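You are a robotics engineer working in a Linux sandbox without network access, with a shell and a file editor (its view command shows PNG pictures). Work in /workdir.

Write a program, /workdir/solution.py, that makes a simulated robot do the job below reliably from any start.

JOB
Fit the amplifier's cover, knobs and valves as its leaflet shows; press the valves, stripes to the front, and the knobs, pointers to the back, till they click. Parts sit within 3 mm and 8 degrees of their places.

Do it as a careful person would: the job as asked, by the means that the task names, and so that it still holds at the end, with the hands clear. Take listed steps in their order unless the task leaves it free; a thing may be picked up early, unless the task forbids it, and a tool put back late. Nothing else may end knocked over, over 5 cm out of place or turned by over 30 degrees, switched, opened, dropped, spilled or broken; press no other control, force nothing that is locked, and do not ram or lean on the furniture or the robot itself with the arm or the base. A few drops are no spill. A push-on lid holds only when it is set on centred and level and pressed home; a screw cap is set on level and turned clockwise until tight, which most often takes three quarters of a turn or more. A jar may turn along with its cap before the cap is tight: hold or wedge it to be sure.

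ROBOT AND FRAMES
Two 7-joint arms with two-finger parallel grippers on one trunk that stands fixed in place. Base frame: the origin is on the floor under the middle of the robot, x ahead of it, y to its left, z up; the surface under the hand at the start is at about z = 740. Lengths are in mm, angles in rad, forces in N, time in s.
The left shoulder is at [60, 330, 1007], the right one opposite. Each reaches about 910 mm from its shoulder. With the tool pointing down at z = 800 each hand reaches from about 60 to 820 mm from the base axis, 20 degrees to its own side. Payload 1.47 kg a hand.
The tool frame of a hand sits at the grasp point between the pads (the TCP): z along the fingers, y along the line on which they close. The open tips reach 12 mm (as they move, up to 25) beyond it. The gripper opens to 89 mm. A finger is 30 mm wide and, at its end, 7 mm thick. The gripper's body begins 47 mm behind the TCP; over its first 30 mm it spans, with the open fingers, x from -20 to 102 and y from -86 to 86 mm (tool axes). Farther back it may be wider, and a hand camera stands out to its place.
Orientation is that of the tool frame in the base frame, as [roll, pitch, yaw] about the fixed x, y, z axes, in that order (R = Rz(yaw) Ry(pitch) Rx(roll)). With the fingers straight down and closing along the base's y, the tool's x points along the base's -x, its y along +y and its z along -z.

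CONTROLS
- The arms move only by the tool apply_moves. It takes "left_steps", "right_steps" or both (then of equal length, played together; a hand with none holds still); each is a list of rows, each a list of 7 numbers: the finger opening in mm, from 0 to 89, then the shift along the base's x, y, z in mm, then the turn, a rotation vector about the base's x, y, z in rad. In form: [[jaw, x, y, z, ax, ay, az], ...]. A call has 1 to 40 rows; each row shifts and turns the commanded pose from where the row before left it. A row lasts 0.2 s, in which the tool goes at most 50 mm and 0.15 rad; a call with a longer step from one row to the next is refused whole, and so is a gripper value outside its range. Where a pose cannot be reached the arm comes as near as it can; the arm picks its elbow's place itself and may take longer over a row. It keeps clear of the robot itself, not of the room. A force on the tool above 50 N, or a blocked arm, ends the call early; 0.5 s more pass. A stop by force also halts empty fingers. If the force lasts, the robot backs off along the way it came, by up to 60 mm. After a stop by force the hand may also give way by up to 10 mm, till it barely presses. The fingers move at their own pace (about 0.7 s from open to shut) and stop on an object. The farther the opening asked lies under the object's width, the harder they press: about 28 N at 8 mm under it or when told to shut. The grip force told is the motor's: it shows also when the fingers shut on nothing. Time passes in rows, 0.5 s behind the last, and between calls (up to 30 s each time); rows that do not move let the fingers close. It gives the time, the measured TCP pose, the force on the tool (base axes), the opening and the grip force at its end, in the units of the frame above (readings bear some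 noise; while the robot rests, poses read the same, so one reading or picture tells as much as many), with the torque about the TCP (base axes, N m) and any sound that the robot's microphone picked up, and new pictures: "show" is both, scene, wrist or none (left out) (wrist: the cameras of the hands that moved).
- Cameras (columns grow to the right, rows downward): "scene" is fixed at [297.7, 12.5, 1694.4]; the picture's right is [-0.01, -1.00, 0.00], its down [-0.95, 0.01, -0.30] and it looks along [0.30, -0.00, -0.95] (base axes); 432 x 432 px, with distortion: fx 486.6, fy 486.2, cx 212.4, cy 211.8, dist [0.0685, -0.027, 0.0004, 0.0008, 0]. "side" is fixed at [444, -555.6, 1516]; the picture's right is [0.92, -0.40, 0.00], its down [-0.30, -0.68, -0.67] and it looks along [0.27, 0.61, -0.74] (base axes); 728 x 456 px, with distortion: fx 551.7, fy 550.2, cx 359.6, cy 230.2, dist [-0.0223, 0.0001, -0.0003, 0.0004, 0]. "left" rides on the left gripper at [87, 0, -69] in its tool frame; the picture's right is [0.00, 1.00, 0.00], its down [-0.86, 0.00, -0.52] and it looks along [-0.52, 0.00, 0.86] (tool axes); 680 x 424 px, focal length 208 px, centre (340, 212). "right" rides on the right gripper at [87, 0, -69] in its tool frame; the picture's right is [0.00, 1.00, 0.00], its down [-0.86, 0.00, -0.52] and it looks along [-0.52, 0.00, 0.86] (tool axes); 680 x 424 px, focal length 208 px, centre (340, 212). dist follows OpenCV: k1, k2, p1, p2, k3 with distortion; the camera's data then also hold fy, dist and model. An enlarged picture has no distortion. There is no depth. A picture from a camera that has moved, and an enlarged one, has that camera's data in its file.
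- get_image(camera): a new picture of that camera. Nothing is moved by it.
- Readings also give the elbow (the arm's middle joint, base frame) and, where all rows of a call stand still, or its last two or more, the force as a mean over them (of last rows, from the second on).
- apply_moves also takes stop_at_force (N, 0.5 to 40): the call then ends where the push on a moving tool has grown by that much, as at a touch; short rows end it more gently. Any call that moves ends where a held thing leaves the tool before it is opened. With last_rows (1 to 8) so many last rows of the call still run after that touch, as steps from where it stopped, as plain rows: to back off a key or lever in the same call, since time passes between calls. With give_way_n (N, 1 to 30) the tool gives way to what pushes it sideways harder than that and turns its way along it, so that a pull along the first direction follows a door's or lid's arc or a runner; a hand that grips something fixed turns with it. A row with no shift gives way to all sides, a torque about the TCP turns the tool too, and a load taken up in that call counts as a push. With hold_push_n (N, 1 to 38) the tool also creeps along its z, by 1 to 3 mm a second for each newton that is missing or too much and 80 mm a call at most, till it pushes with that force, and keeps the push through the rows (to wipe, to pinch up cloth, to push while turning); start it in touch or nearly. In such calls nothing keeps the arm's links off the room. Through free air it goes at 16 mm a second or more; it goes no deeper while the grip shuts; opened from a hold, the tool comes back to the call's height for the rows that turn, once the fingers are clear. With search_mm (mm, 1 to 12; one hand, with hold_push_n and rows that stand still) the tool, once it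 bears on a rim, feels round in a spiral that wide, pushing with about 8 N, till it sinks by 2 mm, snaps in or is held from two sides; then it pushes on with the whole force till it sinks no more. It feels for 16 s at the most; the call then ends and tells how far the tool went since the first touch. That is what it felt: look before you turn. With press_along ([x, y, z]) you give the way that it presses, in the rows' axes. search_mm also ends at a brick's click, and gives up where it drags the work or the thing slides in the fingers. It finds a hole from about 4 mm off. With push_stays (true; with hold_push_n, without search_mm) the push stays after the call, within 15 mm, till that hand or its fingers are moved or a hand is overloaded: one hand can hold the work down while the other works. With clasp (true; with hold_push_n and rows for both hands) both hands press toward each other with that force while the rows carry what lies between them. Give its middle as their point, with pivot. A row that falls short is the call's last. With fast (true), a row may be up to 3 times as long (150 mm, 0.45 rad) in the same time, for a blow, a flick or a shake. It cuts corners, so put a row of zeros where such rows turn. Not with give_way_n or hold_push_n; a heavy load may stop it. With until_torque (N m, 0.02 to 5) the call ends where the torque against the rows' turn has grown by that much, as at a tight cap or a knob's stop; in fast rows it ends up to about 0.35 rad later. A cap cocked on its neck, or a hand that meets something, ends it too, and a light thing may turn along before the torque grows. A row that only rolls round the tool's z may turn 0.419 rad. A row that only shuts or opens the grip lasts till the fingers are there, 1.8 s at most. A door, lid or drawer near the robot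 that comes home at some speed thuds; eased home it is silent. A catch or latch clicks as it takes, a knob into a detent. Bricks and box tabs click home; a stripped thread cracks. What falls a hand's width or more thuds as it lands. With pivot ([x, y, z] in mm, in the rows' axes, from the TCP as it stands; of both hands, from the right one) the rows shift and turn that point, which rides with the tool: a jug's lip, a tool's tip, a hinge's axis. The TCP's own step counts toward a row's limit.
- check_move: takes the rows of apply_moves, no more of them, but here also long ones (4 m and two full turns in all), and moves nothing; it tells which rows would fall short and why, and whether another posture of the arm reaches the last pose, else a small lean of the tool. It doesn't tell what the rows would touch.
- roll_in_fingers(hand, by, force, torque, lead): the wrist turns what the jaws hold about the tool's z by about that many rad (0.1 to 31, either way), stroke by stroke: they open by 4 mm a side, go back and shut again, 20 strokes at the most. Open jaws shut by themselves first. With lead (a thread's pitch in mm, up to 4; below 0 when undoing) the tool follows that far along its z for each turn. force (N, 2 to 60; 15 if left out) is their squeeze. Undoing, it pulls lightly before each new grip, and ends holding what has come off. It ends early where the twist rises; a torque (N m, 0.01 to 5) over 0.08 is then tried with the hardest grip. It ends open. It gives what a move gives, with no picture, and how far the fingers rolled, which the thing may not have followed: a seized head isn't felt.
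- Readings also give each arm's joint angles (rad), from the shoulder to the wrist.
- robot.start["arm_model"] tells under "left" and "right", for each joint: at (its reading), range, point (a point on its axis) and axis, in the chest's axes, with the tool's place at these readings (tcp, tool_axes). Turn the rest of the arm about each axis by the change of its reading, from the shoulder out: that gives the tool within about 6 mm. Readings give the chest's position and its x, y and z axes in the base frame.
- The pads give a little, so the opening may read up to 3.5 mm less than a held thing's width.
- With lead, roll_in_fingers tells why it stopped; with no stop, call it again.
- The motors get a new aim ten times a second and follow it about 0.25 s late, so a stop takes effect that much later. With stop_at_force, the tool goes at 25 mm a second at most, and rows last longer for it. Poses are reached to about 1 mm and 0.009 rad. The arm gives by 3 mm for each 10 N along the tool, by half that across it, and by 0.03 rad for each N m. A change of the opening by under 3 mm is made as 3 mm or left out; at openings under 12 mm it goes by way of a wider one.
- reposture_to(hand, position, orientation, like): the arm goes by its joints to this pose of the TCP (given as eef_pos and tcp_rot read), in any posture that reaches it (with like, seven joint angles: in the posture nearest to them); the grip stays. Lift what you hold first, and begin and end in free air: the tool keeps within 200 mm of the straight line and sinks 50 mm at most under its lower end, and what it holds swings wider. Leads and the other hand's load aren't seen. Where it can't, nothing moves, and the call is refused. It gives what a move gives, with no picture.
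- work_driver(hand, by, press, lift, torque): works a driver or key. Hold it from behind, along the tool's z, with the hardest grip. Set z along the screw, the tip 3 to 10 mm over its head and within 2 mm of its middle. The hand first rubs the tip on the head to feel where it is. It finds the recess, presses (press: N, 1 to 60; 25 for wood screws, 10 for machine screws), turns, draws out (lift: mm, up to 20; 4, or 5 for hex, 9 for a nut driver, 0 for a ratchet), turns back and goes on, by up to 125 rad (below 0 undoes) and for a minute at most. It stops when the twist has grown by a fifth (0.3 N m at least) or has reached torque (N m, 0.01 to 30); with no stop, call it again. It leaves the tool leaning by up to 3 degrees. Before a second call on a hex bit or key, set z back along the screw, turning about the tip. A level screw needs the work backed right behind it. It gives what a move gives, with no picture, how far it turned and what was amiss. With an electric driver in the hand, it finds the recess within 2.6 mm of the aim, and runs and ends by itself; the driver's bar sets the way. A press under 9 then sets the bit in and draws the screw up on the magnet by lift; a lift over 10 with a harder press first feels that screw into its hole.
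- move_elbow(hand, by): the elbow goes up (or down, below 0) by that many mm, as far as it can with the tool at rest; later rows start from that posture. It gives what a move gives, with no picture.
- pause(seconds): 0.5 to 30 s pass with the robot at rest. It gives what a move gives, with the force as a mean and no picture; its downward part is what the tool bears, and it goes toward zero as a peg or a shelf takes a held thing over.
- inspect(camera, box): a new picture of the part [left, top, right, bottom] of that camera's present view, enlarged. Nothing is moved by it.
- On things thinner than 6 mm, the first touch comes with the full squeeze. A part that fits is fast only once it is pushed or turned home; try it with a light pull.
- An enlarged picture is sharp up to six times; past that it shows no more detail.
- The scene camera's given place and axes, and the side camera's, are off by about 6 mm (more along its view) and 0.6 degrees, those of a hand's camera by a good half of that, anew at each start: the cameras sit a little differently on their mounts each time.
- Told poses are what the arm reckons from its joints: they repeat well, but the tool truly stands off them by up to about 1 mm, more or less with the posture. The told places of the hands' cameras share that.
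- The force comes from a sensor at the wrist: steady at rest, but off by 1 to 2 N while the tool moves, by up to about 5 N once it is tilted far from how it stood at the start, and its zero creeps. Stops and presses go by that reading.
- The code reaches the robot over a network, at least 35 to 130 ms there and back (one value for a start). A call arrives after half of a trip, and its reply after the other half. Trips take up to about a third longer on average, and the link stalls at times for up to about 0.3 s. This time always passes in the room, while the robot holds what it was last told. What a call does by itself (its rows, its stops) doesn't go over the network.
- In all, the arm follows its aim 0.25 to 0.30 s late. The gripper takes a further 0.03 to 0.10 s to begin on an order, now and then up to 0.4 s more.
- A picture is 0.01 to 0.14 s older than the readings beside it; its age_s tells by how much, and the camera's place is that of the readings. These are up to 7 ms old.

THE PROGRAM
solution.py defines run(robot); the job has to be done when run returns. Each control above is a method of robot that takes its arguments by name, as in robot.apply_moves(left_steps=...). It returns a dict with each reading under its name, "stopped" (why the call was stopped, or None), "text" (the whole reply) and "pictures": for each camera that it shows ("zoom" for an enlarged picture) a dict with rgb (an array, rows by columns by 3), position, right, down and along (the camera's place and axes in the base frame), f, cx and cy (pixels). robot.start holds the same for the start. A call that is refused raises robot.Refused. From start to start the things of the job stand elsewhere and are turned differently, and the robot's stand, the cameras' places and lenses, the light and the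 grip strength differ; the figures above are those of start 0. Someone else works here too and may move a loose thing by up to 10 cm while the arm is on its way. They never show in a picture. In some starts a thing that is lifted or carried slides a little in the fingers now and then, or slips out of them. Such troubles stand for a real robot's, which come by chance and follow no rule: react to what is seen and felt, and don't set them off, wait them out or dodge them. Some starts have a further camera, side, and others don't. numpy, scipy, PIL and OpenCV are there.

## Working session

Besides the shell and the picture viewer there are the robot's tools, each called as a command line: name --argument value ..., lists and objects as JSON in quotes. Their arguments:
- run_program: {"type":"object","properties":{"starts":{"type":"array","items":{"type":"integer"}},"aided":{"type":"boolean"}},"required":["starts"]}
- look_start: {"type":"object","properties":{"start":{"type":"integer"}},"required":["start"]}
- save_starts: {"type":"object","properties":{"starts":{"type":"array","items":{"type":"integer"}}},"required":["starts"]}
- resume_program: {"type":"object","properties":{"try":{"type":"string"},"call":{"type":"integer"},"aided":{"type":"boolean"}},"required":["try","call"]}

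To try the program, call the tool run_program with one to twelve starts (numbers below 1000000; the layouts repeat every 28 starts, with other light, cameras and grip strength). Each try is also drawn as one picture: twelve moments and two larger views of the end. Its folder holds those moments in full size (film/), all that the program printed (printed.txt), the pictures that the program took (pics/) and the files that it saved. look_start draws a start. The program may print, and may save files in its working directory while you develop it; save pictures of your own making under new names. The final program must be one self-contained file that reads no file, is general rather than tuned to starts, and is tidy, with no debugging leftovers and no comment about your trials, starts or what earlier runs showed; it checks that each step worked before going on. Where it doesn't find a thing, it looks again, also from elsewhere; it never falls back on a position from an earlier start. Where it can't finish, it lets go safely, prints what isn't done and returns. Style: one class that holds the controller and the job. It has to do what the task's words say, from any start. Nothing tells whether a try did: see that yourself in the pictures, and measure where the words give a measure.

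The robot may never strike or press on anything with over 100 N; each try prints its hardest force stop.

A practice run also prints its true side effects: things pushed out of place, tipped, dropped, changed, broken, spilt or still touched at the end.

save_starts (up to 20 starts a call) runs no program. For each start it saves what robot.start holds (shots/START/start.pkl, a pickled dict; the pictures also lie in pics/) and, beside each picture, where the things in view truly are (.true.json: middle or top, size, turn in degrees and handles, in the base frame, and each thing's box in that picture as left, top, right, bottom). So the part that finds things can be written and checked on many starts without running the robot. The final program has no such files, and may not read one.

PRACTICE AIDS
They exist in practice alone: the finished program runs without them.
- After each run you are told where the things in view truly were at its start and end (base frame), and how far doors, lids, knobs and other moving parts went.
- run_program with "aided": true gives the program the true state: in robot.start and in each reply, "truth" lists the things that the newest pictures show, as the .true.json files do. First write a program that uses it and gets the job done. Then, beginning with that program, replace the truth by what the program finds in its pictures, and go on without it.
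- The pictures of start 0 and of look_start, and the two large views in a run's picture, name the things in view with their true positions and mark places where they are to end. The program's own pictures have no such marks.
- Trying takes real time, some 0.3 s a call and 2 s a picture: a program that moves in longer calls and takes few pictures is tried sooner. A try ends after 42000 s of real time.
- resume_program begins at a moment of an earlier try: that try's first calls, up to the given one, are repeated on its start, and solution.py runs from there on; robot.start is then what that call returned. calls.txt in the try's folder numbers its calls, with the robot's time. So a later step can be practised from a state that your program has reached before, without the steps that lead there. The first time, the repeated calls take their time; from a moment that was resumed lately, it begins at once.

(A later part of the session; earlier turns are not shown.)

```bash
cd /workdir && cat src/0_head.py src/1_arm.py src/2_plan.py
```

```text
"""Fits the valve amplifier's cover, knobs and valves in the order of its leaflet.

Things are found by matching the edges of their models in the pictures: roughly with the
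scene camera, exactly with the camera of the hand that handles them. Each grasp is planned
for both ends of its way, and each part is pressed in straight until it clicks.

Lengths are in mm, angles in rad, forces in N. A pose is a 4 x 4 matrix. The amplifier's
frame has its origin under its middle and its front towards -y. A part's frame has its origin
in the middle of the face it sits on, and is parallel to the amplifier's once it is fitted.
"""

import itertools
from types import SimpleNamespace as Record

import cv2
import numpy as np
from scipy.spatial.transform import Rotation

DEG = np.pi / 180
TURN = 2 * np.pi
UP = np.array([0.0, 0.0, 1.0])
TABLE = 740.0
SIDES = {"left": 1, "right": -1}
# The square of ground that is surveyed: its middle, half its side, and the side of one cell.
MIDDLE, SURVEYED, CELL = np.array([560.0, 50.0]), 520.0, 0.8

# half, radius, height: outer shape. lead: how far it slides onto its seat. stem: what sticks
# out under its origin. rest: its origin's height where it waits. It is gripped `grip` above
# its origin, `bite` behind the fingertips, with no corner of a finger lower than `floor`.
# A valve has a base of radius `base`, and a pale disc inside its glass at the height `disc`.
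KINDS = {
    "cover": Record(half=(28, 25), radius=0, height=46.7, lead=42, stem=0, rest=0,
                    grip=36, bite=14, floor=12),
    "knob": Record(half=(0, 0), radius=12.3, height=16.3, lead=11, stem=0, rest=0,
                   grip=9, bite=5, floor=3),
    "large valve": Record(half=(0, 0), radius=19, height=78, lead=10, stem=10, rest=16,
                          grip=42, bite=11, floor=19, base=16, disc=56.7),
    "small valve": Record(half=(0, 0), radius=10.4, height=53, lead=10, stem=10, rest=16,
                          grip=31, bite=11, floor=18, base=11.5, disc=38.5),
    "rectifier valve": Record(half=(0, 0), radius=13, height=62, lead=10, stem=10, rest=16,
                              grip=37, bite=14, floor=18, base=14, disc=45.3),
}
AMPLIFIER, FINGERS = "amplifier", "fingers"
CHEEK, DECK, SOCKET_TOP = 43.2, 44.0, 55.0
SEATS = (
    ("cover", 0, 36, DECK),
    ("knob", -70, -46, DECK), ("knob", 70, -46, DECK),
    ("large valve", -62, 30, SOCKET_TOP), ("large valve", 62, 30, SOCKET_TOP),
    ("small valve", -40, -18, SOCKET_TOP), ("small valve", 40, -18, SOCKET_TOP),
    ("rectifier valve", 0, -42, SOCKET_TOP),
)
# The leans of a grasp. A knob takes no upright one, as a fingertip's corner is to press it.
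LEANS = np.array([0, -7, 7, -14, 14, -21, 21, -28, 28, -36, 36]) * DEG
TOOL_DOWN = np.diag([-1.0, 1.0, -1.0, 1.0])
# How much wider than a part the fingers stand before they take it and after they leave it.
TAKING_PLAY, LEAVING_PLAY = 14.0, 7.0
# Raised where a step didn't work; the job then looks afresh and tries again.
Mishap = RuntimeError


def pose_of(shift=(0, 0, 0), turn=(0, 0, 0)):
    """The pose with this position and this rotation vector."""
    pose = np.eye(4)
    pose[:3, :3] = cv2.Rodrigues(np.array(turn, float))[0]
    pose[:3, 3] = shift
    return pose


def upright(x=0.0, y=0.0, z=0.0, yaw=0.0):
    return pose_of((x, y, z), (0, 0, yaw))


def raised(pose, by):
    return upright(z=by) @ pose


def inverse(pose):
    return np.linalg.inv(pose)


def carry(pose, points):
    """Points given in a pose's frame, in the frame that the pose is given in."""
    return np.asarray(points, float) @ pose[:3, :3].T + pose[:3, 3]


def step_between(start, goal):
    """Shift and rotation vector, in fixed axes, that lead from one pose to another."""
    turn = Rotation.from_matrix(goal[:3, :3] @ start[:3, :3].T).as_rotvec()
    return np.r_[goal[:3, 3] - start[:3, 3], turn]


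def stepped(pose, step):
    result = pose_of(turn=step[3:]) @ pose
    result[:3, 3] = pose[:3, 3] + step[:3]
    return result


def yaw_of(pose):
    return np.arctan2(pose[1, 0], pose[0, 0])


def wrapped(angle):
    return (angle + np.pi) % TURN - np.pi


def length(vectors):
    return np.linalg.norm(vectors, axis=-1)


def grid(*axes):
    return np.array(list(itertools.product(*axes)), float)


def block(pose, half, top, radius=0.0, bottom=0.0):
    """A solid along a pose's z: a rectangle with these half sides, widened by `radius`."""
    return Record(frame=inverse(pose), half=np.array(half, float), radius=radius,
                  bottom=bottom, top=top)


def gap(solid, points):
    """How far points are from a solid; below zero inside it."""
    local = carry(solid.frame, points)
    beyond = np.abs(local[..., :2]) - solid.half
    aside = length(np.maximum(beyond, 0)) + np.minimum(beyond.max(-1), 0) - solid.radius
    along = np.maximum(local[..., 2] - solid.top, solid.bottom - local[..., 2])
    return np.maximum(aside, along)


def hides(solid, eye, points):
    """Which points a solid hides from an eye."""
    start = carry(solid.frame, eye)
    rays = carry(solid.frame, points) - start + 1e-9
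    reach = solid.half + solid.radius
    ends = (np.array([[*-reach, solid.bottom], [*reach, solid.top]])[:, None] - start) / rays
    enter, leave = ends.min(0).max(-1), ends.max(0).min(-1)
    if solid.radius:
        flat = (rays[:, :2] ** 2).sum(1)
        middle = -rays[:, :2] @ start[:2] / flat
        spread = middle ** 2 - (start[:2] @ start[:2] - solid.radius ** 2) / flat
        spread = np.sqrt(np.maximum(spread, 0))
        enter, leave = np.maximum(enter, middle - spread), np.minimum(leave, middle + spread)
    return np.maximum(enter, 0) < np.minimum(leave, 1 - 4 / length(rays))


# A model's outline is an array of edge points. Each row holds the point, the edge's direction,
# the way to the middle of the patch that it bounds, and whether that patch is LIGHT or DARK.
LIGHT, DARK, EITHER = 1, -1, 0


def stroke(start, end, inward, tone, count):
    points = np.linspace(start, end, 2 * count + 1)[1::2]
    way = np.subtract(end, start)
    return np.c_[points, np.tile([*way / length(way), *inward, tone], (count, 1))]


def ring(centre, radius, tone, count):
    angles = (np.arange(count) + 0.5) * TURN / count
    out = np.c_[np.cos(angles), np.sin(angles), np.zeros(count)]
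    return np.c_[centre + radius * out, np.cross(UP, out), -radius * out, np.full(count, tone)]


def bar(start, end, aside, tone, count):
    """A painted bar from start to end, with `aside` leading from its middle to one side."""
    start, end, aside = (np.array(vector, float) for vector in (start, end, aside))
    return np.vstack([stroke(start + aside, end + aside, -aside, tone, count),
                      stroke(start - aside, end - aside, aside, tone, count),
                      stroke(start - aside / 2, start + aside / 2, (end - start) / 8, tone, 2)])


def facing(edges, eye):
    """Which points of a ring lie on the side of their cylinder that an eye sees."""
    return ((edges[:, :3] - eye) * edges[:, 6:9]).sum(1) > 0


def flanks(eye, low, high, count):
    """The two sides of a dark drum between two (radius, height) rims, as an eye sees them."""
    sides = []
    for side in (-1, 1):
        angle = np.arctan2(eye[1], eye[0]) + side * np.arccos(min(1, low[0] / length(eye[:2])))
        out = np.array([np.cos(angle), np.sin(angle), 0])
        ends = [radius * out + (0, 0, height) for radius, height in (low, high)]
        sides.append(stroke(*ends, -out, DARK, count))
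    return np.vstack(sides)


def box_outline(eye, centre, half):
    """The edges of a dark box as an eye sees it. Those of its top count most: no shadow blurs them."""
    edges = []
    axes = np.diag(half)
    for along, one, other in ((0, 1, 2), (1, 2, 0), (2, 0, 1)):
        for faces in itertools.product((axes[one], -axes[one]), (axes[other], -axes[other])):
            middle = centre + faces[0] + faces[1]
            shown = sum((eye - middle) @ face > 0 for face in faces)
            if shown:
                edges.append(stroke(middle - 0.92 * axes[along], middle + 0.92 * axes[along],
                                    centre - middle, DARK if shown == 1 else EITHER,
                                    12 if middle[2] > centre[2] else 5))
    return np.vstack(edges)


def coarser_than(size, edges):
    return edges[length(edges[:, 6:9]) > size]


def carry_edges(pose, edges):
    turn = pose[:3, :3].T
    return np.c_[carry(pose, edges[:, :3]), edges[:, 3:6] @ turn, edges[:, 6:9] @ turn, edges[:, 9]]


class AmplifierFitter:
    """The controller of both arms, and the job."""

    def __init__(self, robot):
        self.robot = robot
        self.reading = robot.start
        self.aim = {hand: self.tool(hand) for hand in SIDES}
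        self.jaw = {hand: 89.0 for hand in SIDES}
        self.arms = {hand: self.measure_arm(hand) for hand in SIDES}
        self.working_hand = None
        self.mounts = {hand: inverse(self.tool(hand)) @ self.view_of(picture).pose
                       for hand, picture in robot.start["pictures"].items() if hand in SIDES}
        self.calibrated = set()
        self.scene_error = np.zeros(3)
        self.held = None
        self.decoys = []
        self.clutter = None
        self.holders = {}
        self.amplifier = None
        self.parts = []
        self.seats = [Record(kind=kind, pose=upright(x, y, z), filled=False)
                      for kind, x, y, z in SEATS]

    # ---------------------------------------------------------------- the arms

    def tool(self, hand):
        turn = Rotation.from_euler("xyz", self.reading[hand + "_tcp_rot"]).as_rotvec()
        return pose_of(self.reading[hand + "_eef_pos"], turn)

    def force(self, hand):
        return np.array(self.reading[hand + "_contact_force"], float)

    def opening(self, hand):
        return float(self.reading[hand + "_grip_width"])

    def measure_arm(self, hand):
        """The shoulder's place and the lengths that decide what an arm reaches."""
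        model = self.robot.start["arm_model"][hand]
        shoulder, elbow, wrist = (np.array(model["point"][joint]) for joint in (0, 3, 5))
        to_tool = np.array(model["tcp"]) - wrist
        along = abs(to_tool @ model["axis"][6])
        return Record(shoulder=shoulder + self.robot.start["chest position"],
                      span=length(elbow - shoulder) + length(wrist - elbow),
                      along=along, aside=np.sqrt(to_tool @ to_tool - along ** 2))

    def posture(self, hand, tools):
        """Reach to spare, and the wrist's winding (0 to a full turn), at these tool poses."""
        arm = self.arms[hand]
        local = np.einsum("...ji,...j->...i", tools[..., :3, :3], tools[..., :3, 3] - arm.shoulder)
        stretch = np.hypot(local[..., 2] - arm.along, length(local[..., :2]) - arm.aside)
        return arm.span - stretch, np.arctan2(-local[..., 1], -local[..., 0]) % TURN

    def bearing(self, hand, position):
        offset = position[:2] - self.arms[hand].shoulder[:2]
        return np.arctan2(offset[1], offset[0])

    def hanging(self, hand, position, winding):
        """The tool pointing down. At a winding of 0 its camera is on the shoulder's side."""
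        return upright(*position, self.bearing(hand, np.asarray(position)) + winding) @ TOOL_DOWN

    def within_reach(self, hand, tool):
        """The same pose, leaning outwards as far as is needed to reach it."""
        bearing = self.bearing(hand, tool[:3, 3])
        lean = 0.5 * DEG * np.array([0, 0, 0, np.sin(bearing), -np.cos(bearing), 0])
        for _ in range(120):
            if self.posture(hand, tool)[0] >= 10:
                break
            tool = stepped(tool, lean)
        return tool

    def lean_and_winding(self, hand, tool, near):
        """A tool's orientation as a lean and the winding of the hanging pose that was leant."""
        axis = np.cross([0, 0, -1], tool[:3, 2])
        lean = axis * np.arccos(np.clip(-tool[2, 2], -1, 1)) / max(length(axis), 1e-9)
        heading = yaw_of(pose_of(turn=-lean) @ tool @ TOOL_DOWN)
        return np.r_[lean, near + wrapped(heading - self.bearing(hand, tool[:3, 3]) - near)]

    def send(self, hand, steps, **options):
        """Plays steps, and tells whether all of them ran."""
        rows = [[float(value) for value in (self.jaw[hand], *step)] for step in steps]
        for first in range(0, len(rows), 40):
            options[hand + "_steps"] = rows[first:first + 40]
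            self.reading = self.robot.apply_moves(**options)
            if self.reading["stopped"]:
                self.aim[hand] = self.tool(hand)
                return False
        return True

    def follow(self, hand, poses, pace=35.0, **options):
        """Leads the tool through poses. Half of what it ends off by is made up next time."""
        steps = []
        for start, goal in zip([self.aim[hand]] + poses, poses):
            step = step_between(start, goal)
            count = int(max(length(step[:3]) / pace, length(step[3:]) / 0.145)) + 1
            steps += [step / count] * count
        if not self.send(hand, steps + [np.zeros(6)], **options):
            return False
        self.aim[hand] = stepped(poses[-1], step_between(poses[-1], self.tool(hand)) / 2)
        return True

    def feel_to(self, hand, goal, limit=6.0):
        """Goes straight to a pose unless something is touched, and tells whether it arrived."""
        step = step_between(self.aim[hand], goal)
        shares = np.linspace(0, 1, int(length(step[:3]) / 12) + 2)[1:]
        poses = [self.within_reach(hand, stepped(self.aim[hand], step * share)) for share in shares]
        return self.follow(hand, poses, pace=5.0, stop_at_force=limit)

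    def nudge(self, hand, goal, climb):
        """One small step up or down that also steers the tool onto the vertical of a pose."""
        step = 0.8 * step_between(self.tool(hand), goal)
        step[2] = climb
        self.aim[hand] = stepped(self.aim[hand], step)
        return self.send(hand, [step])

    def settle(self, hand, goal, within):
        """Takes out what a move ended off by."""
        for _ in range(5):
            miss = step_between(self.tool(hand), goal)
            if length(miss[:2]) < within and abs(miss[2]) < 0.6:
                break
            self.nudge(hand, goal, 0.8 * miss[2])
        self.aim[hand] = self.tool(hand)

    def rise(self, hand, by, pace=15.0):
        heights = np.linspace(0, by, int(by / 12) + 2)[1:]
        poses = [self.within_reach(hand, raised(self.aim[hand], height)) for height in heights]
        return self.follow(hand, poses, pace)

    def travel(self, hand, goal):
        """Goes up, across and down to a pose in free air, never past the wrist's stop."""
        start = self.aim[hand]
        wrist = np.pi + SIDES[hand] * self.reading[hand + "_joint angles"][6]
        first = np.r_[start[:3, 3], self.lean_and_winding(hand, start, wrist)]
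        last = np.r_[goal[:3, 3], self.lean_and_winding(hand, goal, self.posture(hand, goal)[1])]
        corners = np.array([first, first, last, last])
        corners[1:3, 2] = max(first[2], last[2])
        poses = []
        for here, there in zip(corners, corners[1:]):
            way = there - here
            count = int(np.ceil(max(length(way[:3]) / 28, length(way[3:]) / 0.1) - 0.1))
            for place in np.linspace(here, there, count + 1)[1:]:
                tool = stepped(self.hanging(hand, place[:3], place[6]), np.r_[0, 0, 0, place[3:6]])
                poses.append(self.within_reach(hand, tool))
        return self.follow(hand, poses[:-1] + [self.within_reach(hand, goal)])

    def set_jaw(self, hand, opening):
        self.jaw[hand] = float(np.clip(opening, 0, 89))
        self.send(hand, [np.zeros(6)] * 2)

    def park(self, hand):
        """Takes an empty hand to its own side, out of the other's way and the cameras' view."""
        self.rise(hand, max(0.0, TABLE + 200 - self.aim[hand][2, 3]), pace=35.0)
        place = self.arms[hand].shoulder + (300, 170 * SIDES[hand], 20)
        wrist = np.clip(self.reading[hand + "_joint angles"][6], -2.0, 2.0)
        self.travel(hand, self.hanging(hand, place, np.pi + SIDES[hand] * wrist))
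        self.lift_elbow(hand)
        if self.working_hand == hand:
            self.working_hand = None

    def lift_elbow(self, hand):
        """Brings an elbow that has swung aside back over the line from shoulder to tool."""
        bearing = self.bearing(hand, self.tool(hand)[:3, 3])
        elbow = np.array(self.reading[hand + "_elbow"]) - self.arms[hand].shoulder
        if abs(elbow @ (-np.sin(bearing), np.cos(bearing), 0)) > 70:
            self.reading = self.robot.move_elbow(hand=hand, by=250)

    def use(self, hand):
        if self.working_hand not in (None, hand):
            self.park(self.working_hand)
        self.working_hand = hand
        if hand not in self.calibrated and self.amplifier is not None:
            self.calibrate(hand)

    # ---------------------------------------------------------------- room for the hand

    @staticmethod
    def fingertip(opening):
        """How far the fingers reach beyond the TCP; they swing on links of 55 mm."""
        return np.sqrt(55 ** 2 - (opening / 2 - 9) ** 2) - 31.0

    def gripper_boxes(self, opening):
        """The gripper as boxes in the tool frame, each as its spans in x, y and z."""
        pad, tip = opening / 2, self.fingertip(opening)
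        finger = [((-16, 16), (pad, pad + 7), (tip - 41, tip)),
                  ((-8, 8), (pad + 7, pad + 14), (tip - 41, tip - 8)),
                  ((-15, 15), (pad + 2, pad + 20), (tip - 56, tip - 37)),
                  ((-9, 9), (pad + 15, pad + 35), (tip - 68, tip - 49)),
                  ((-8, 8), (50, 62 + 0.27 * opening), (-80, -43))]
        other = [(x, (-y[1], -y[0]), z) for x, y, z in finger]
        body = [((-26, 26), (-52, 52), (-90, -47)), ((-58, 70), (-20, 20), (-120, -80))]
        camera = [((70, 104), (-15, 15), (-88, -50))]
        return np.array(finger + other + body + camera, float)

    def gripper_points(self, opening):
        """Points on the gripper, densest on the faces that lead as it comes down."""
        points = []
        for x, y, z in self.gripper_boxes(opening):
            across = [np.linspace(*span, int((span[1] - span[0]) / 11) + 2) for span in (x, y)]
            points += itertools.product(*across, z[1:])
            points += itertools.product(x, y, (z[0], z.mean()))
        return np.array(points)

    @staticmethod
    def solid_of(kind, pose):
        shape = KINDS[kind]
        return block(pose, shape.half, shape.height, shape.radius)

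    def amplifier_solids(self, pose):
        solids = [block(pose, (95, 68), DECK), block(pose @ upright(y=36), (25, 22), 86)]
        for seat in self.seats:
            if "valve" in seat.kind:
                radius = KINDS[seat.kind].base + 2
                solids.append(block(pose @ seat.pose, (0, 0), 0, radius, DECK - SOCKET_TOP))
            if seat.filled:
                solids.append(self.solid_of(seat.kind, pose @ seat.pose))
        return solids

    def solids(self, but=None):
        """All that is known to stand on the table."""
        loose = [self.solid_of(part.kind, part.pose) for part in self.parts if part is not but]
        amplifier = [] if self.amplifier is None else self.amplifier_solids(self.amplifier)
        return loose + amplifier + list(self.holders.values())

    def clutter_depth(self, points):
        """How far points lie inside the ground that other people's things take up."""
        if self.clutter is None:
            return np.full(points.shape[:-1], -100.0)
        cells = np.rint((points[..., :2] - MIDDLE + SURVEYED) / CELL).astype(int)
        cells = np.clip(cells, 0, len(self.clutter) - 1)
        return self.clutter[cells[..., 0], cells[..., 1]]

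    def crowding(self, tools, opening, but):
        """A cost for each tool pose that grows as the gripper comes near to anything."""
        points = np.einsum("nij,mj->nmi", tools[:, :3, :3], self.gripper_points(opening))
        points += tools[:, None, :3, 3]
        room = np.min([gap(solid, points).min(1) for solid in self.solids(but)], axis=0)
        depth, height = self.clutter_depth(points), points[..., 2] - TABLE
        intrusion = np.minimum(depth + 15, 110 + 1.5 * np.maximum(depth, 0) - height).max(1)
        cost = 0.25 * np.maximum(8 - room, 0) ** 2 + 0.4 * np.clip(intrusion, 0, 60)
        return np.where((room < 1) | (height.min(1) < 0.5), np.inf, cost)

    def clear_height(self, start, goal, but=None):
        """The height above which the hand and its load pass freely between two places."""
        line = np.linspace(start[:2], goal[:2], 12)
        heights = TABLE + np.arange(0, 160, 4.0)
        points = np.array([[(*place, height) for place in line] for height in heights])
        top = TABLE + (100 if self.clutter_depth(points[0]).max() > -70 else 30)
        for solid in self.solids(but):
            wide = Record(**{**vars(solid), "radius": solid.radius + 115})
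            met = gap(wide if solid.frame[2, 2] > 0.9 else solid, points).min(1) <= 2
            top = max([top, *heights[met]])
        return top + 16

    def go_above(self, hand, tool, least=TABLE):
        """Brings the hand and its load over all that is in the way, to above a tool pose."""
        floor = max(least, self.clear_height(self.aim[hand][:3, 3], tool[:3, 3]))
        points = self.gripper_points(self.opening(hand) if self.held else self.jaw[hand])
        if self.held:
            points = np.vstack([points, carry(self.held.pose, -KINDS[self.held.kind].stem * UP)])
        lift, hover = (max(0.0, floor - carry(self.within_reach(hand, pose), points)[:, 2].min())
                       for pose in (self.aim[hand], tool))
        if not (self.rise(hand, lift) and self.travel(hand, raised(tool, hover))):
            raise Mishap(f"the {hand} hand was stopped on its way: {self.reading['stopped']}")

    # ---------------------------------------------------------------- choosing a grasp

    @staticmethod
    def width_of(kind, grasp):
        """A part's width between the fingers; a grasp is the tool's pose in the part's frame."""
        shape = KINDS[kind]
        if shape.radius:
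            return 2 * shape.radius
        return (2 * shape.half[0], 2 * shape.half[1], shape.height)[np.abs(grasp[:3, 1]).argmax()]

    def grasps(self, kind):
        """Grasps from above, from all sides and leaning more or less."""
        shape = KINDS[kind]
        grasps = []
        for side in np.arange(0, 360, 10 if shape.radius else 90) * DEG:
            tip = self.fingertip(self.width_of(kind, upright(yaw=side)))
            for lean in LEANS[kind == "knob":]:
                corner = shape.bite * np.cos(lean) + 16 * abs(np.sin(lean))
                contact = upright(z=max(shape.grip, shape.floor + corner), yaw=side)
                grasps.append(contact @ pose_of(turn=(0, lean, 0)) @ TOOL_DOWN
                              @ upright(z=shape.bite - tip))
        return np.array(grasps)

    @staticmethod
    def awkwardness(kind, grasps):
        """A cost for leaning grasps, and for those whose camera doesn't see a valve's stripe."""
        cost = (np.arccos(np.clip(-grasps[:, 2, 2], -1, 1)) / (11 * DEG)) ** 2
        if "valve" in kind:
            off_stripe = np.abs(np.arctan2(grasps[:, 0, 0], -grasps[:, 1, 0]))
            cost += np.interp(off_stripe / DEG, (0, 40, 70), (0, 0.5, 6))
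        return cost

    def end_costs(self, part, pose, grasps, play, lift, but):
        """For each hand, what each grasp costs with the part at a pose and `lift` above it."""
        tools = pose @ grasps
        widths = np.array([self.width_of(part.kind, grasp) for grasp in grasps])
        crowding = np.zeros(len(grasps))
        for width in set(widths):
            crowding[widths == width] = self.crowding(tools[widths == width], width + play, but)
        costs = {}
        for hand in SIDES:
            spare, winding = self.posture(hand, tools)
            spare = np.minimum(spare, self.posture(hand, raised(tools, lift))[0])
            to_stop = (np.pi - np.abs(winding - np.pi)) / DEG
            strain = np.interp(spare, (11, 20, 45), (9, 3, 0))
            strain += np.interp(to_stop, (20, 45), (4, 0))
            costs[hand] = np.where((spare < 11) | (to_stop < 20), np.inf, crowding + strain)
        return costs

    def plan(self, part, goal, but, grasps=None):
        """The cheapest hand and grasp that bring a part from where it is to a pose."""
        grasps = self.grasps(part.kind) if grasps is None else grasps
        taking = self.end_costs(part, part.pose, grasps, TAKING_PLAY, 20, but)
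        leaving = self.end_costs(part, goal, grasps, LEAVING_PLAY, KINDS[part.kind].lead + 10, but)
        plans = []
        for hand in SIDES:
            swing = self.posture(hand, goal @ grasps)[1] - self.posture(hand, part.pose @ grasps)[1]
            costs = taking[hand] + leaving[hand] + self.awkwardness(part.kind, grasps)
            costs += 0.3 * np.abs(swing) + (hand != self.working_hand)
            best = costs.argmin()
            plans.append(Record(cost=costs[best], hand=hand, grasp=grasps[best], goal=goal))
        return min(plans, key=lambda plan: plan.cost)
```

```bash
cd /workdir && cat src/3_see.py src/4_find.py
```

```text
    # ---------------------------------------------------------------- what things look like

    def outline(self, kind, eye, view):
        """A thing's edges in its own frame, as an eye at a place in that frame sees them."""
        if kind == AMPLIFIER:
            return self.amplifier_outline(eye, view)
        if kind == FINGERS:
            return self.finger_outline(view.opening)
        shape = KINDS[kind]
        if kind == "cover":
            half = np.array([*shape.half, shape.height / 2])
            return box_outline(eye, half * UP, half)
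        if kind == "knob":
            foot, top = ring((0, 0, 0.2), 13, DARK, 40), ring((0, 0, 15.9), 11, DARK, 36)
            return np.vstack([foot[facing(foot, eye) == (eye[2] > 0)],
                              top[facing(top, eye) != (eye[2] > 16)],
                              flanks(eye, (11.6, 8), (11.1, 15), 3)])
        foot = ring((0, 0, 0.2), shape.base, DARK, 48)
        disc = ring((0, 0, shape.disc), 0.72 * shape.base, EITHER, 32)
        disc[disc[:, :2] @ eye[:2] > 0.5 * shape.base * length(eye[:2]), 9] = LIGHT
        return np.vstack([foot[facing(foot, eye) == (eye[2] > 0)], disc,
                          flanks(eye, (shape.base, 1), (shape.base, 15), 5)])

    @staticmethod
    def mark_outline(kind, eye):
        """The edges of a knob's pointer or a valve's stripe, if it faces the eye."""
        if kind == "knob" and eye[2] > 40:
            return bar((0, 0.5, 16.3), (0, 10.3, 16.3), (1, 0, 0), LIGHT, 7)
        if "valve" in kind:
            front = -KINDS[kind].base - 0.25
            if front - eye[1] > 0.4 * length(eye[:2]):
                return bar((0, front, 15.7), (0, front, 1), (1.8, 0, 0), LIGHT, 7)
        return np.zeros((0, 10))

    def amplifier_outline(self, eye, view):
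        edges = []
        for x in (-85, 85):
            edges.append(stroke((x, -64, CHEEK), (x, 64, CHEEK), (x / 14, 0, 0), DARK, 8))
        for seat in self.seats:
            centre = seat.pose[:3, 3]
            if seat.kind == "knob":
                edges.append(bar(centre + (0, 22.5, 0), centre + (0, 15.5, 0), (1.4, 0, 0), DARK, 3))
            if seat.filled:
                edges.append(carry_edges(seat.pose, self.outline(seat.kind, eye - centre, view))[::2])
            elif "valve" in seat.kind:
                base = KINDS[seat.kind].base
                edges += [ring(centre - UP / 2, base + 1.9, LIGHT, 24), ring(centre, 3.7, DARK, 12)]
                edges += [ring(pin, 1.15, DARK, 4) for pin in ring(centre, 0.62 * base, 0, 8)[:, :3]]
        return np.vstack(edges)

    def finger_outline(self, opening):
        pad, tip = opening / 2, self.fingertip(opening)
        one = np.vstack([
            stroke((-14.7, pad, tip - 30), (-14.7, pad, tip - 5), (9, 0, 0), DARK, 14),
            stroke((-11, pad, tip - 0.4), (11, pad, tip - 0.4), (0, 0, -9), DARK, 14),
            stroke((16, pad + 7, tip - 15), (16, pad + 7, tip - 4), (0, -4, 0), DARK, 10),
            stroke((14.5, pad + 2.5, tip), (14.5, pad + 6.5, tip), (0, 0, -4), DARK, 8)])
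        return np.vstack([one, carry_edges(np.diag([1, -1, 1, 1]), one)])

    # ---------------------------------------------------------------- pictures

    @staticmethod
    def view_of(picture):
        pose = np.eye(4)
        pose[:3] = np.array([picture[key] for key in ("right", "down", "along", "position")]).T
        colours = picture["rgb"].astype(np.float32)
        return Record(pose=pose, focal=picture["f"], centre=np.array([picture["cx"], picture["cy"]]),
                      shade=0.7 * colours[..., 1] + 0.3 * colours[..., 2], slopes={},
                      size=np.array(colours.shape[1::-1]), gripper=[])

    @staticmethod
    def project(view, points):
        local = (points - view.pose[:3, 3]) @ view.pose[:3, :3]
        return view.centre + view.focal * local[..., :2] / np.maximum(local[..., 2:], 1)

    def enlarge(self, camera, low, high):
        reply = self.robot.inspect(camera=camera, box=[int(value) for value in (*low, *high)])
        return self.view_of(reply["pictures"]["zoom"])

    def look(self, hand, point, radius):
        """A hand camera's enlarged view of what lies within a radius of a point."""
        tool, whole = self.tool(hand), self.view_of(self.robot.start["pictures"][hand])
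        whole.pose = tool @ self.mounts[hand]
        axes = whole.pose[:3, :2].T
        corners = self.project(whole, point + radius * np.vstack([axes, -axes]))
        view = self.enlarge(hand, np.clip(corners.min(0), 0, whole.size - 40),
                            np.clip(corners.max(0), 40, whole.size))
        view.pose, view.opening = whole.pose, self.opening(hand)
        view.gripper = [block(tool @ upright(x.mean(), y.mean()), (np.ptp(x) / 2, np.ptp(y) / 2),
                              z[1], bottom=z[0])
                        for x, y, z in self.gripper_boxes(view.opening)[:-2]]
        return view

    def look_from_above(self):
        """The scene camera's enlarged views, joined into one that looks straight down."""
        whole = self.view_of(self.robot.start["pictures"]["scene"])
        spans = [np.arange(middle - SURVEYED, middle + SURVEYED, CELL) for middle in MIDDLE]
        ground = np.stack(np.meshgrid(*spans, TABLE, indexing="ij"), -1)[:, :, 0]
        shade, weight = 0.0, 1e-6
        for corner in itertools.product((0, 0.31, 0.62), repeat=2):
            tile = self.enlarge("scene", whole.size * corner, whole.size * np.add(corner, 0.38))
            pixels = self.project(tile, ground - self.scene_error)
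            share = self.sample(np.outer(*map(np.hanning, tile.shade.shape)), pixels)
            shade, weight = shade + share * self.sample(tile.shade, pixels), weight + share
        eye = whole.pose[:3, 3] + self.scene_error
        return Record(pose=upright(*eye, -TURN / 4) @ TOOL_DOWN, focal=(eye[2] - TABLE) / CELL,
                      centre=(eye - ground[0, 0])[1::-1] / CELL,
                      shade=(shade / weight).astype(np.float32), slopes={}, gripper=[])

    @staticmethod
    def slopes(view, blur):
        """The picture's gradient at about this blur, as the share by which an edge darkens it."""
        blur = 2 ** (round(2 * np.log2(max(blur, 0.7))) / 2)
        if blur not in view.slopes:
            shade = cv2.GaussianBlur(view.shade, (0, 0), blur)
            level = cv2.GaussianBlur(view.shade, (0, 0), 4 * blur + 6) + 15
            view.slopes[blur] = np.dstack(np.gradient(shade)[::-1]) * (2.5 * blur / level)[..., None]
        return view.slopes[blur]

    @staticmethod
    def sample(image, pixels):
        return cv2.remap(image, pixels.astype(np.float32), None, cv2.INTER_LINEAR)

    # ---------------------------------------------------------------- matching models

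    def edges_seen(self, view, kind, pose, screens=(), body=True, mark=False):
        """A thing's edges in the base frame, less those behind screens or in line with the gripper."""
        eye = view.pose[:3, 3]
        own_eye = carry(inverse(pose), eye)
        edges = [self.outline(kind, own_eye, view)] if body else []
        edges += [self.mark_outline(kind, own_eye)] if mark else []
        edges = carry_edges(pose, np.vstack(edges))
        for solid in screens:
            edges = edges[~hides(solid, eye, edges[:, :3])]
        for solid in view.gripper if kind != FINGERS else []:
            edges = edges[~hides(solid, eye, 2 * edges[:, :3] - eye)]
        return edges

    def inward_normals(self, view, edges):
        pixels = self.project(view, edges[:, :3])
        along = self.project(view, edges[:, :3] + 0.01 * edges[:, 3:6]) - pixels
        inward = self.project(view, edges[:, :3] + 0.01 * edges[:, 6:9]) - pixels
        normals = along[:, ::-1] * (-1, 1) / (length(along)[:, None] + 1e-12)
        return normals * np.sign((normals * inward).sum(1))[:, None]

    @staticmethod
    def scale(view, pose):
        """Pixels to the millimetre at a pose."""
        return view.focal / max(20.0, (pose[:3, 3] - view.pose[:3, 3]) @ view.pose[:3, 2])

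    def scan(self, view, edges, shifts, blur):
        """How well the edges lie on the picture's, from -1 to 1, after each of these shifts."""
        if len(edges) < 6:
            return np.full(len(shifts), -1.0)
        pixels = self.project(view, edges[:, :3] + shifts[:, None])
        slopes = self.sample(self.slopes(view, blur), pixels)
        agree = ((slopes * self.inward_normals(view, edges)).sum(-1) / (length(slopes) + 0.02)) ** 3
        tones = edges[:, 9]
        return np.where(tones == EITHER, 1.3 * np.abs(agree) - 0.3, tones * agree).mean(1)

    def trace(self, view, edges, reach):
        """For each model edge, the nearest fitting edge of the picture within `reach` pixels."""
        pixels, normals = self.project(view, edges[:, :3]), self.inward_normals(view, edges)
        offsets = np.linspace(-reach, reach, 41)
        stretch = edges[:, 3:6] * length(edges[:, 6:9])[:, None]
        lines = [self.project(view, edges[:, None, :3] + share * stretch[:, None])
                 + offsets[:, None] * normals[:, None] for share in np.linspace(-0.08, 0.08, 5)]
        slopes = np.mean([self.sample(self.slopes(view, reach / 5), line) for line in lines], 0)
        across = (slopes * normals[:, None]).sum(-1)
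        across = np.where(edges[:, 9:] == EITHER, np.abs(across), edges[:, 9:] * across)
        across = cv2.GaussianBlur(across, (0, 1), 10 / reach)
        peaks = (across > np.roll(across, 1, 1)) & (across >= np.roll(across, -1, 1))
        peaks &= (across > 0.03) & (across > 0.8 * length(slopes))
        peaks[:, [0, -1]] = False
        merit = peaks * np.sqrt(np.abs(across)) * np.exp(-(offsets / reach) ** 2)
        return Record(pixels=pixels, normals=normals, offsets=offsets[merit.argmax(1)],
                      found=peaks.any(1))

    def fit(self, view, kind, pose, slack, reach, pivot=None, screens=(), body=True, mark=False):
        """Moves a model onto the picture's edges from up to `reach` mm away.

        `slack` tells how far it is likely to be off along and about the pivot's axes. Gives the
        pose and the share of the model's edges that the picture bears out.
        """
        pivot = pose if pivot is None else pivot
        start, slack = inverse(pivot) @ pose, np.array(slack) * (1, 1, 1, DEG, DEG, DEG)
        scale = self.scale(view, pose)
        finest = max(2.0, 0.9 * scale)
        change = np.zeros(6)

        def posed(amounts):
            return pivot @ pose_of(*np.split(amounts * slack, 2)) @ start

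        for span in [*np.geomspace(max(reach * scale, finest), finest, 6), finest]:
            edges = self.edges_seen(view, kind, pose, screens, body, mark)
            edges = coarser_than(0.55 * span / scale, edges)
            if len(edges) < 12:
                return Record(pose=pose, quality=0.0)
            traced = self.trace(view, edges, span)
            points = carry(inverse(pose), edges[:, :3])
            targets = traced.pixels + traced.offsets[:, None] * traced.normals
            for leeway in (span, span / 2, span / 4):
                trials = [posed(change + nudge) for nudge in np.vstack([np.zeros(6), 1e-3 * np.eye(6)])]
                moved = self.project(view, np.array([carry(trial, points) for trial in trials]))
                misses = ((moved - targets) * traced.normals).sum(-1)
                effect = (misses[1:] - misses[0]) / 1e-3
                weights = traced.found / (1 + (misses[0] / leeway) ** 2) ** 2 / (finest / 3) ** 2
                change -= np.linalg.solve(effect * weights @ effect.T + np.eye(6),
                                          effect * weights @ misses[0] + change)
            pose = posed(change)
        borne_out = traced.found & (np.abs(misses[0]) < 0.45 * finest)
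        return Record(pose=pose, quality=borne_out.sum() / max(len(edges), 36))

    def fit_standing(self, view, kind, pose, reach, screens=()):
        """Like fit, for a thing that stands upright at the height of the given pose."""
        if kind == AMPLIFIER:
            screens = [*screens, *self.amplifier_solids(pose)]
        slack = (8, 8, 1, 0, 0, 8) if kind in (AMPLIFIER, "cover") else (8, 8, 1, 0.4, 0.4, 0)
        match = self.fit(view, kind, pose, slack, reach, screens=screens)
        middle = (SOCKET_TOP if kind == AMPLIFIER else KINDS[kind].height / 2) * UP
        eye, ray = view.pose[:3, 3], carry(match.pose, middle) - view.pose[:3, 3]
        place = eye + ray * (carry(pose, middle) - eye)[2] / ray[2] - middle
        return Record(pose=upright(*place, yaw_of(match.pose)), quality=match.quality)

    def guesses(self, view, kind, centre, radius, step):
        """Upright poses within a radius of a place that fit a picture, the most likely first."""
        period, size = {AMPLIFIER: (TURN, 55), "cover": (np.pi, 22)}.get(kind, (DEG, 1))
        height = TABLE + (0 if kind == AMPLIFIER else KINDS[kind].rest)
        distance = length(view.pose[:3, 3] - (*centre[:2], height))
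        tiles = int(np.ceil(radius / (distance * step / 25)))
        half = radius / tiles
        shifts = grid(*[np.arange(-half, half, step) + step / 2] * 2, [0])
        guesses = []
        for tile in grid(*[np.linspace(half - radius, radius - half, tiles)] * 2):
            for yaw in np.arange(0, period, step / size):
                pose = upright(*centre[:2] + tile, height, yaw)
                edges = coarser_than(1.5 * step, self.edges_seen(view, kind, pose))
                scores = self.scan(view, edges[::len(edges) // 50 + 1], shifts,
                                   0.45 * step * self.scale(view, pose))
                for _ in range(1 if period > DEG else 5):
                    best = shifts[scores.argmax()]
                    guesses.append((scores.max(), upright(*best) @ pose))
                    scores[length(shifts - best) < 3 * step] = -1
        return [pose for _, pose in sorted(guesses, key=lambda guess: -guess[0])]

    def seek(self, view, kind, centre, radius, screens=(), count=4):
        """The best matches of an upright thing within a radius of a place, the best first."""
        step = 4.0 if kind == AMPLIFIER else np.clip(radius / 14, 1, 3 if kind == "cover" else 2)
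        chosen = []
        for pose in self.guesses(view, kind, centre, radius, step):
            apart = [step_between(pose, other) for other in chosen]
            if all(length(way[:3]) > 3 * step or abs(way[5]) > 25 * DEG for way in apart):
                chosen.append(pose)
            if len(chosen) == count:
                break
        if kind == "cover":
            chosen += [pose @ upright(yaw=TURN / 4) for pose in chosen]
        matches = [self.fit_standing(view, kind, pose, 1.5 * step, screens) for pose in chosen]
        return sorted(matches, key=lambda match: -match.quality)

    def mark_contrast(self, view, kind, pose, screens):
        """By what share a part's mark would be lighter than both its sides, were it at this pose."""
        edges = self.edges_seen(view, kind, pose, screens, body=False, mark=True)
        if len(edges) < 12:
            return 0.0
        across = edges[:, None, :3] + np.array([0.55, -0.55])[:, None] * edges[:, None, 6:9]
        inside, outside = self.sample(view.shade, self.project(view, across)).T
        return np.percentile((inside - outside) / (inside + 10), 30)

    def find_mark(self, view, kind, pose, screens=()):
        """A round part's pose turned about its axis onto its mark; None if that isn't seen."""
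        trials = [pose @ upright(yaw=yaw) for yaw in np.arange(0, 360, 3) * DEG]
        scores = [self.mark_contrast(view, kind, trial, screens) for trial in trials]
        if max(scores) < 0.2:
            return None
        slack = (1, 1, 0, 0, 0, 8) if kind == "knob" else (0, 0, 0.5, 0, 0, 8)
        mark = self.fit(view, kind, trials[np.argmax(scores)], slack, 1.2, screens=screens,
                        body=False, mark=True)
        return pose @ upright(yaw=yaw_of(inverse(pose) @ mark.pose))


    # ---------------------------------------------------------------- finding things

    def open_seats(self, kind):
        return [seat for seat in self.seats if seat.kind == kind and not seat.filled]

    def loose(self, kind):
        return [part for part in self.parts if part.kind == kind]

    def survey(self):
        """Finds the amplifier and the loose parts afresh, with both hands out of the way."""
        for hand in SIDES:
            self.park(hand)
        view = self.look_from_above()
        self.amplifier, self.parts = None, []
        self.take_stock(view, MIDDLE, SURVEYED - 40)
        self.map_clutter(view)

    def sweep(self, kind):
        """Looks over the table with the hands' cameras until nothing of a kind is missing."""
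        for x, y in itertools.product((600, 380), (400, 180, -40, -260)):
            if self.amplifier is None or len(self.loose(kind)) < len(self.open_seats(kind)):
                hand, place = "left" if y > 0 else "right", np.array([x + 60, y, TABLE])
                self.use(hand)
                self.go_and_see(hand, place, np.pi, -60, 240)
                self.take_stock(self.look(hand, place, 230), place, 170)

    def take_stock(self, view, centre, radius):
        """Adds the things that are still missing, as far as a view shows them."""
        if self.amplifier is None:
            match = self.seek(view, AMPLIFIER, centre, radius - 80, count=8)[0]
            self.amplifier = match.pose if match.quality > 0.42 else None
        for kind in ("small valve", "rectifier valve", "large valve", "cover", "knob"):
            wanted = len(self.open_seats(kind))
            if len(self.loose(kind)) >= wanted:
                continue
            matches = self.seek(view, kind, centre, radius, count=24)
            for match in matches:
                match.quality -= 0.12 * sum(length(match.pose[:3, 3] - decoy) < 15
                                            for decoy in self.decoys)
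            for match in sorted(matches, key=lambda match: -match.quality):
                middle = carry(match.pose, 14 * UP)
                free = all(gap(solid, middle) > 8 for solid in self.solids())
                if free and match.quality > 0.35 and len(self.loose(kind)) < wanted:
                    self.parts.append(Record(kind=kind, pose=match.pose, examined=False))
            if "valve" in kind and len(self.loose(kind)) == 2:
                self.note_holder(kind)

    def note_holder(self, kind):
        """Two valves of a kind stand at the two ends of their holder."""
        one, other = (part.pose[:2, 3] for part in self.loose(kind))
        pose = upright(*(one + other) / 2, TABLE, np.arctan2(*(other - one)[::-1]))
        margin = KINDS[kind].base + 8
        if length(other - one) < 170:
            self.holders[kind] = block(pose, (length(other - one) / 2 + margin, margin), 16)

    def map_clutter(self, view):
        """Marks the ground where the picture is busy with things that aren't the job's."""
        busy = (length(self.slopes(view, 1.4)) > 0.09).astype(np.uint8)
        for solid in self.solids():
            x, y = solid.half + solid.radius + 6
            corners = list(itertools.product((-x, x), (-y, y), (solid.bottom, solid.top)))
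            pixels = self.project(view, carry(inverse(solid.frame), corners))
            cv2.fillConvexPoly(busy, cv2.convexHull(pixels.astype(np.int32)), 0)
        disc = cv2.getStructuringElement(cv2.MORPH_ELLIPSE, (29, 29))
        busy = cv2.morphologyEx(cv2.morphologyEx(busy, cv2.MORPH_CLOSE, disc), cv2.MORPH_OPEN, disc)
        inside, outside = (cv2.distanceTransform(mask, cv2.DIST_L2, 5) for mask in (busy, 1 - busy))
        self.clutter = CELL * np.clip(inside - outside, -500, 500)

    def go_and_see(self, hand, point, winding, aside, height):
        """Brings the empty hand above a point, `aside` from it on the camera's side."""
        self.jaw[hand] = 89.0
        tool = self.hanging(hand, point, np.clip(winding, 40 * DEG, 320 * DEG)) @ upright(x=aside)
        self.go_above(hand, tool, TABLE + height)

    def calibrate(self, hand):
        """Finds how a hand's camera really sits: from the fingers and from the level amplifier."""
        middle, shoulder = carry(self.amplifier, DECK * UP), self.arms[hand].shoulder
        place = shoulder + (middle - shoulder) * min(1, 780 / length(middle - shoulder))
        winding = 90 * DEG if self.posture(hand, self.aim[hand])[1] < np.pi else 270 * DEG
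        self.go_and_see(hand, place, winding, 0, 175)
        self.sight_fingers(hand)
        surveyed, tool = self.amplifier, self.tool(hand)
        view = self.locate_amplifier(hand, middle, 125)
        match = self.fit(view, AMPLIFIER, self.amplifier, (5, 5, 5, 1, 1, 2), 4,
                         screens=self.amplifier_solids(self.amplifier))
        if match.quality > 0.55:
            level = pose_of(turn=np.cross(match.pose[:3, 2], UP) @ tool[:3, :3])
            self.mounts[hand] = level @ self.mounts[hand]
            too_high = (tool @ level @ inverse(tool) @ match.pose)[2, 3] - TABLE
            self.mounts[hand][:3, 3] *= 1 - 0.7 * too_high / max(60, (view.pose - tool)[2, 3])
        error = step_between(surveyed, self.amplifier)
        if not self.calibrated and length(error[:3]) < 40 and abs(error[5]) < 3 * DEG:
            self.correct_survey(error[:3])
        self.calibrated.add(hand)

    def sight_fingers(self, hand):
        tool, views = self.tool(hand), []
        for opening in (40, 56, 72, 89):
            self.set_jaw(hand, opening)
            views.append(self.look(hand, carry(tool, 5 * UP), opening / 2 + 20))
        shifts = grid(*[np.linspace(-12, 12, 21)] * 3)
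        scores = sum(self.scan(view, self.edges_seen(view, FINGERS, tool), shifts, 2) for view in views)
        start = upright(*shifts[scores.argmax()]) @ tool
        match, view = max(((self.fit(view, FINGERS, start, (3, 3, 3, 0, 0, 0.3), 1.5), view)
                           for view in views), key=lambda sighting: sighting[0].quality)
        self.mounts[hand] = inverse(match.pose) @ view.pose

    def correct_survey(self, shift):
        """Moves all that the scene camera found by as much as it turned out to be off."""
        self.scene_error = self.scene_error + shift
        for part in self.parts:
            part.pose = upright(*shift) @ part.pose
        for holder in self.holders.values():
            holder.frame = holder.frame @ upright(*-shift)
        self.clutter = np.roll(self.clutter, np.rint(shift[:2] / CELL).astype(int), (0, 1))

    def locate_amplifier(self, hand, point, radius):
        """Measures where the amplifier stands, from its part around a point. Gives the view."""
        view = self.look(hand, point, radius)
        match = self.fit_standing(view, AMPLIFIER, self.amplifier, 3, self.load_solids(hand))
        for reach in (35, 130):
            if match.quality < 0.5:
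                middle = carry(self.amplifier, DECK * UP)
                wider = self.look(hand, middle, 100 + reach)
                other = self.seek(wider, AMPLIFIER, middle, reach, self.load_solids(hand), 6)[0]
                if other.quality > match.quality + 0.1:
                    view, match = wider, other
        if match.quality < 0.4:
            raise Mishap("the amplifier isn't where it was seen")
        self.amplifier = match.pose
        return view

    def load_solids(self, hand):
        if not self.held:
            return []
        return [self.solid_of(self.held.kind, self.tool(hand) @ self.held.pose)]

    def screens(self, hand, but=None):
        return self.solids(but) + self.load_solids(hand)

    def spot(self, hand, part, radius):
        """Measures a loose part with a hand's camera, and tells whether its turn was seen too."""
        shape, screens = KINDS[part.kind], self.solids(part)
        view = self.look(hand, carry(part.pose, shape.height / 2 * UP), 32 + radius + shape.half[0])
        match = max(self.fit_standing(view, part.kind, part.pose, 2, screens),
                    *self.seek(view, part.kind, part.pose[:3, 3], radius, screens, 5),
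                    key=lambda match: match.quality)
        if match.quality < 0.45:
            self.decoys.append(part.pose[:3, 3])
            raise Mishap(f"a {part.kind} isn't where it was seen")
        if part.kind == "cover":
            flipped = abs(wrapped(yaw_of(match.pose) - yaw_of(part.pose))) > TURN / 4
            part.pose = match.pose @ upright(yaw=np.pi * flipped)
            return True
        marked = self.find_mark(view, part.kind, match.pose, screens)
        part.pose = upright(*match.pose[:3, 3], yaw_of(part.pose)) if marked is None else marked
        return marked is not None

    def examine(self, part):
        """Goes round a part until it is known exactly how it stands."""
        place = part.pose[:3, 3]
        hand = min(SIDES, key=lambda hand: length(place - self.arms[hand].shoulder)
                   - 100 * (hand == self.working_hand))
        self.use(hand)
        windings = np.array([45, 315, 225, 135, 90, 180, 270]) * DEG
        if self.posture(hand, self.aim[hand])[1] > np.pi:
            windings = TURN - windings
        aside = {"cover": -70, "knob": -40}.get(part.kind, 35)
        for winding in windings:
            self.go_and_see(hand, part.pose[:3, 3], winding, aside, 90)
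            if self.spot(hand, part, 18):
                part.examined = True
                return
        self.decoys.append(place)
        raise Mishap(f"no mark is to be seen on a {part.kind}")
```

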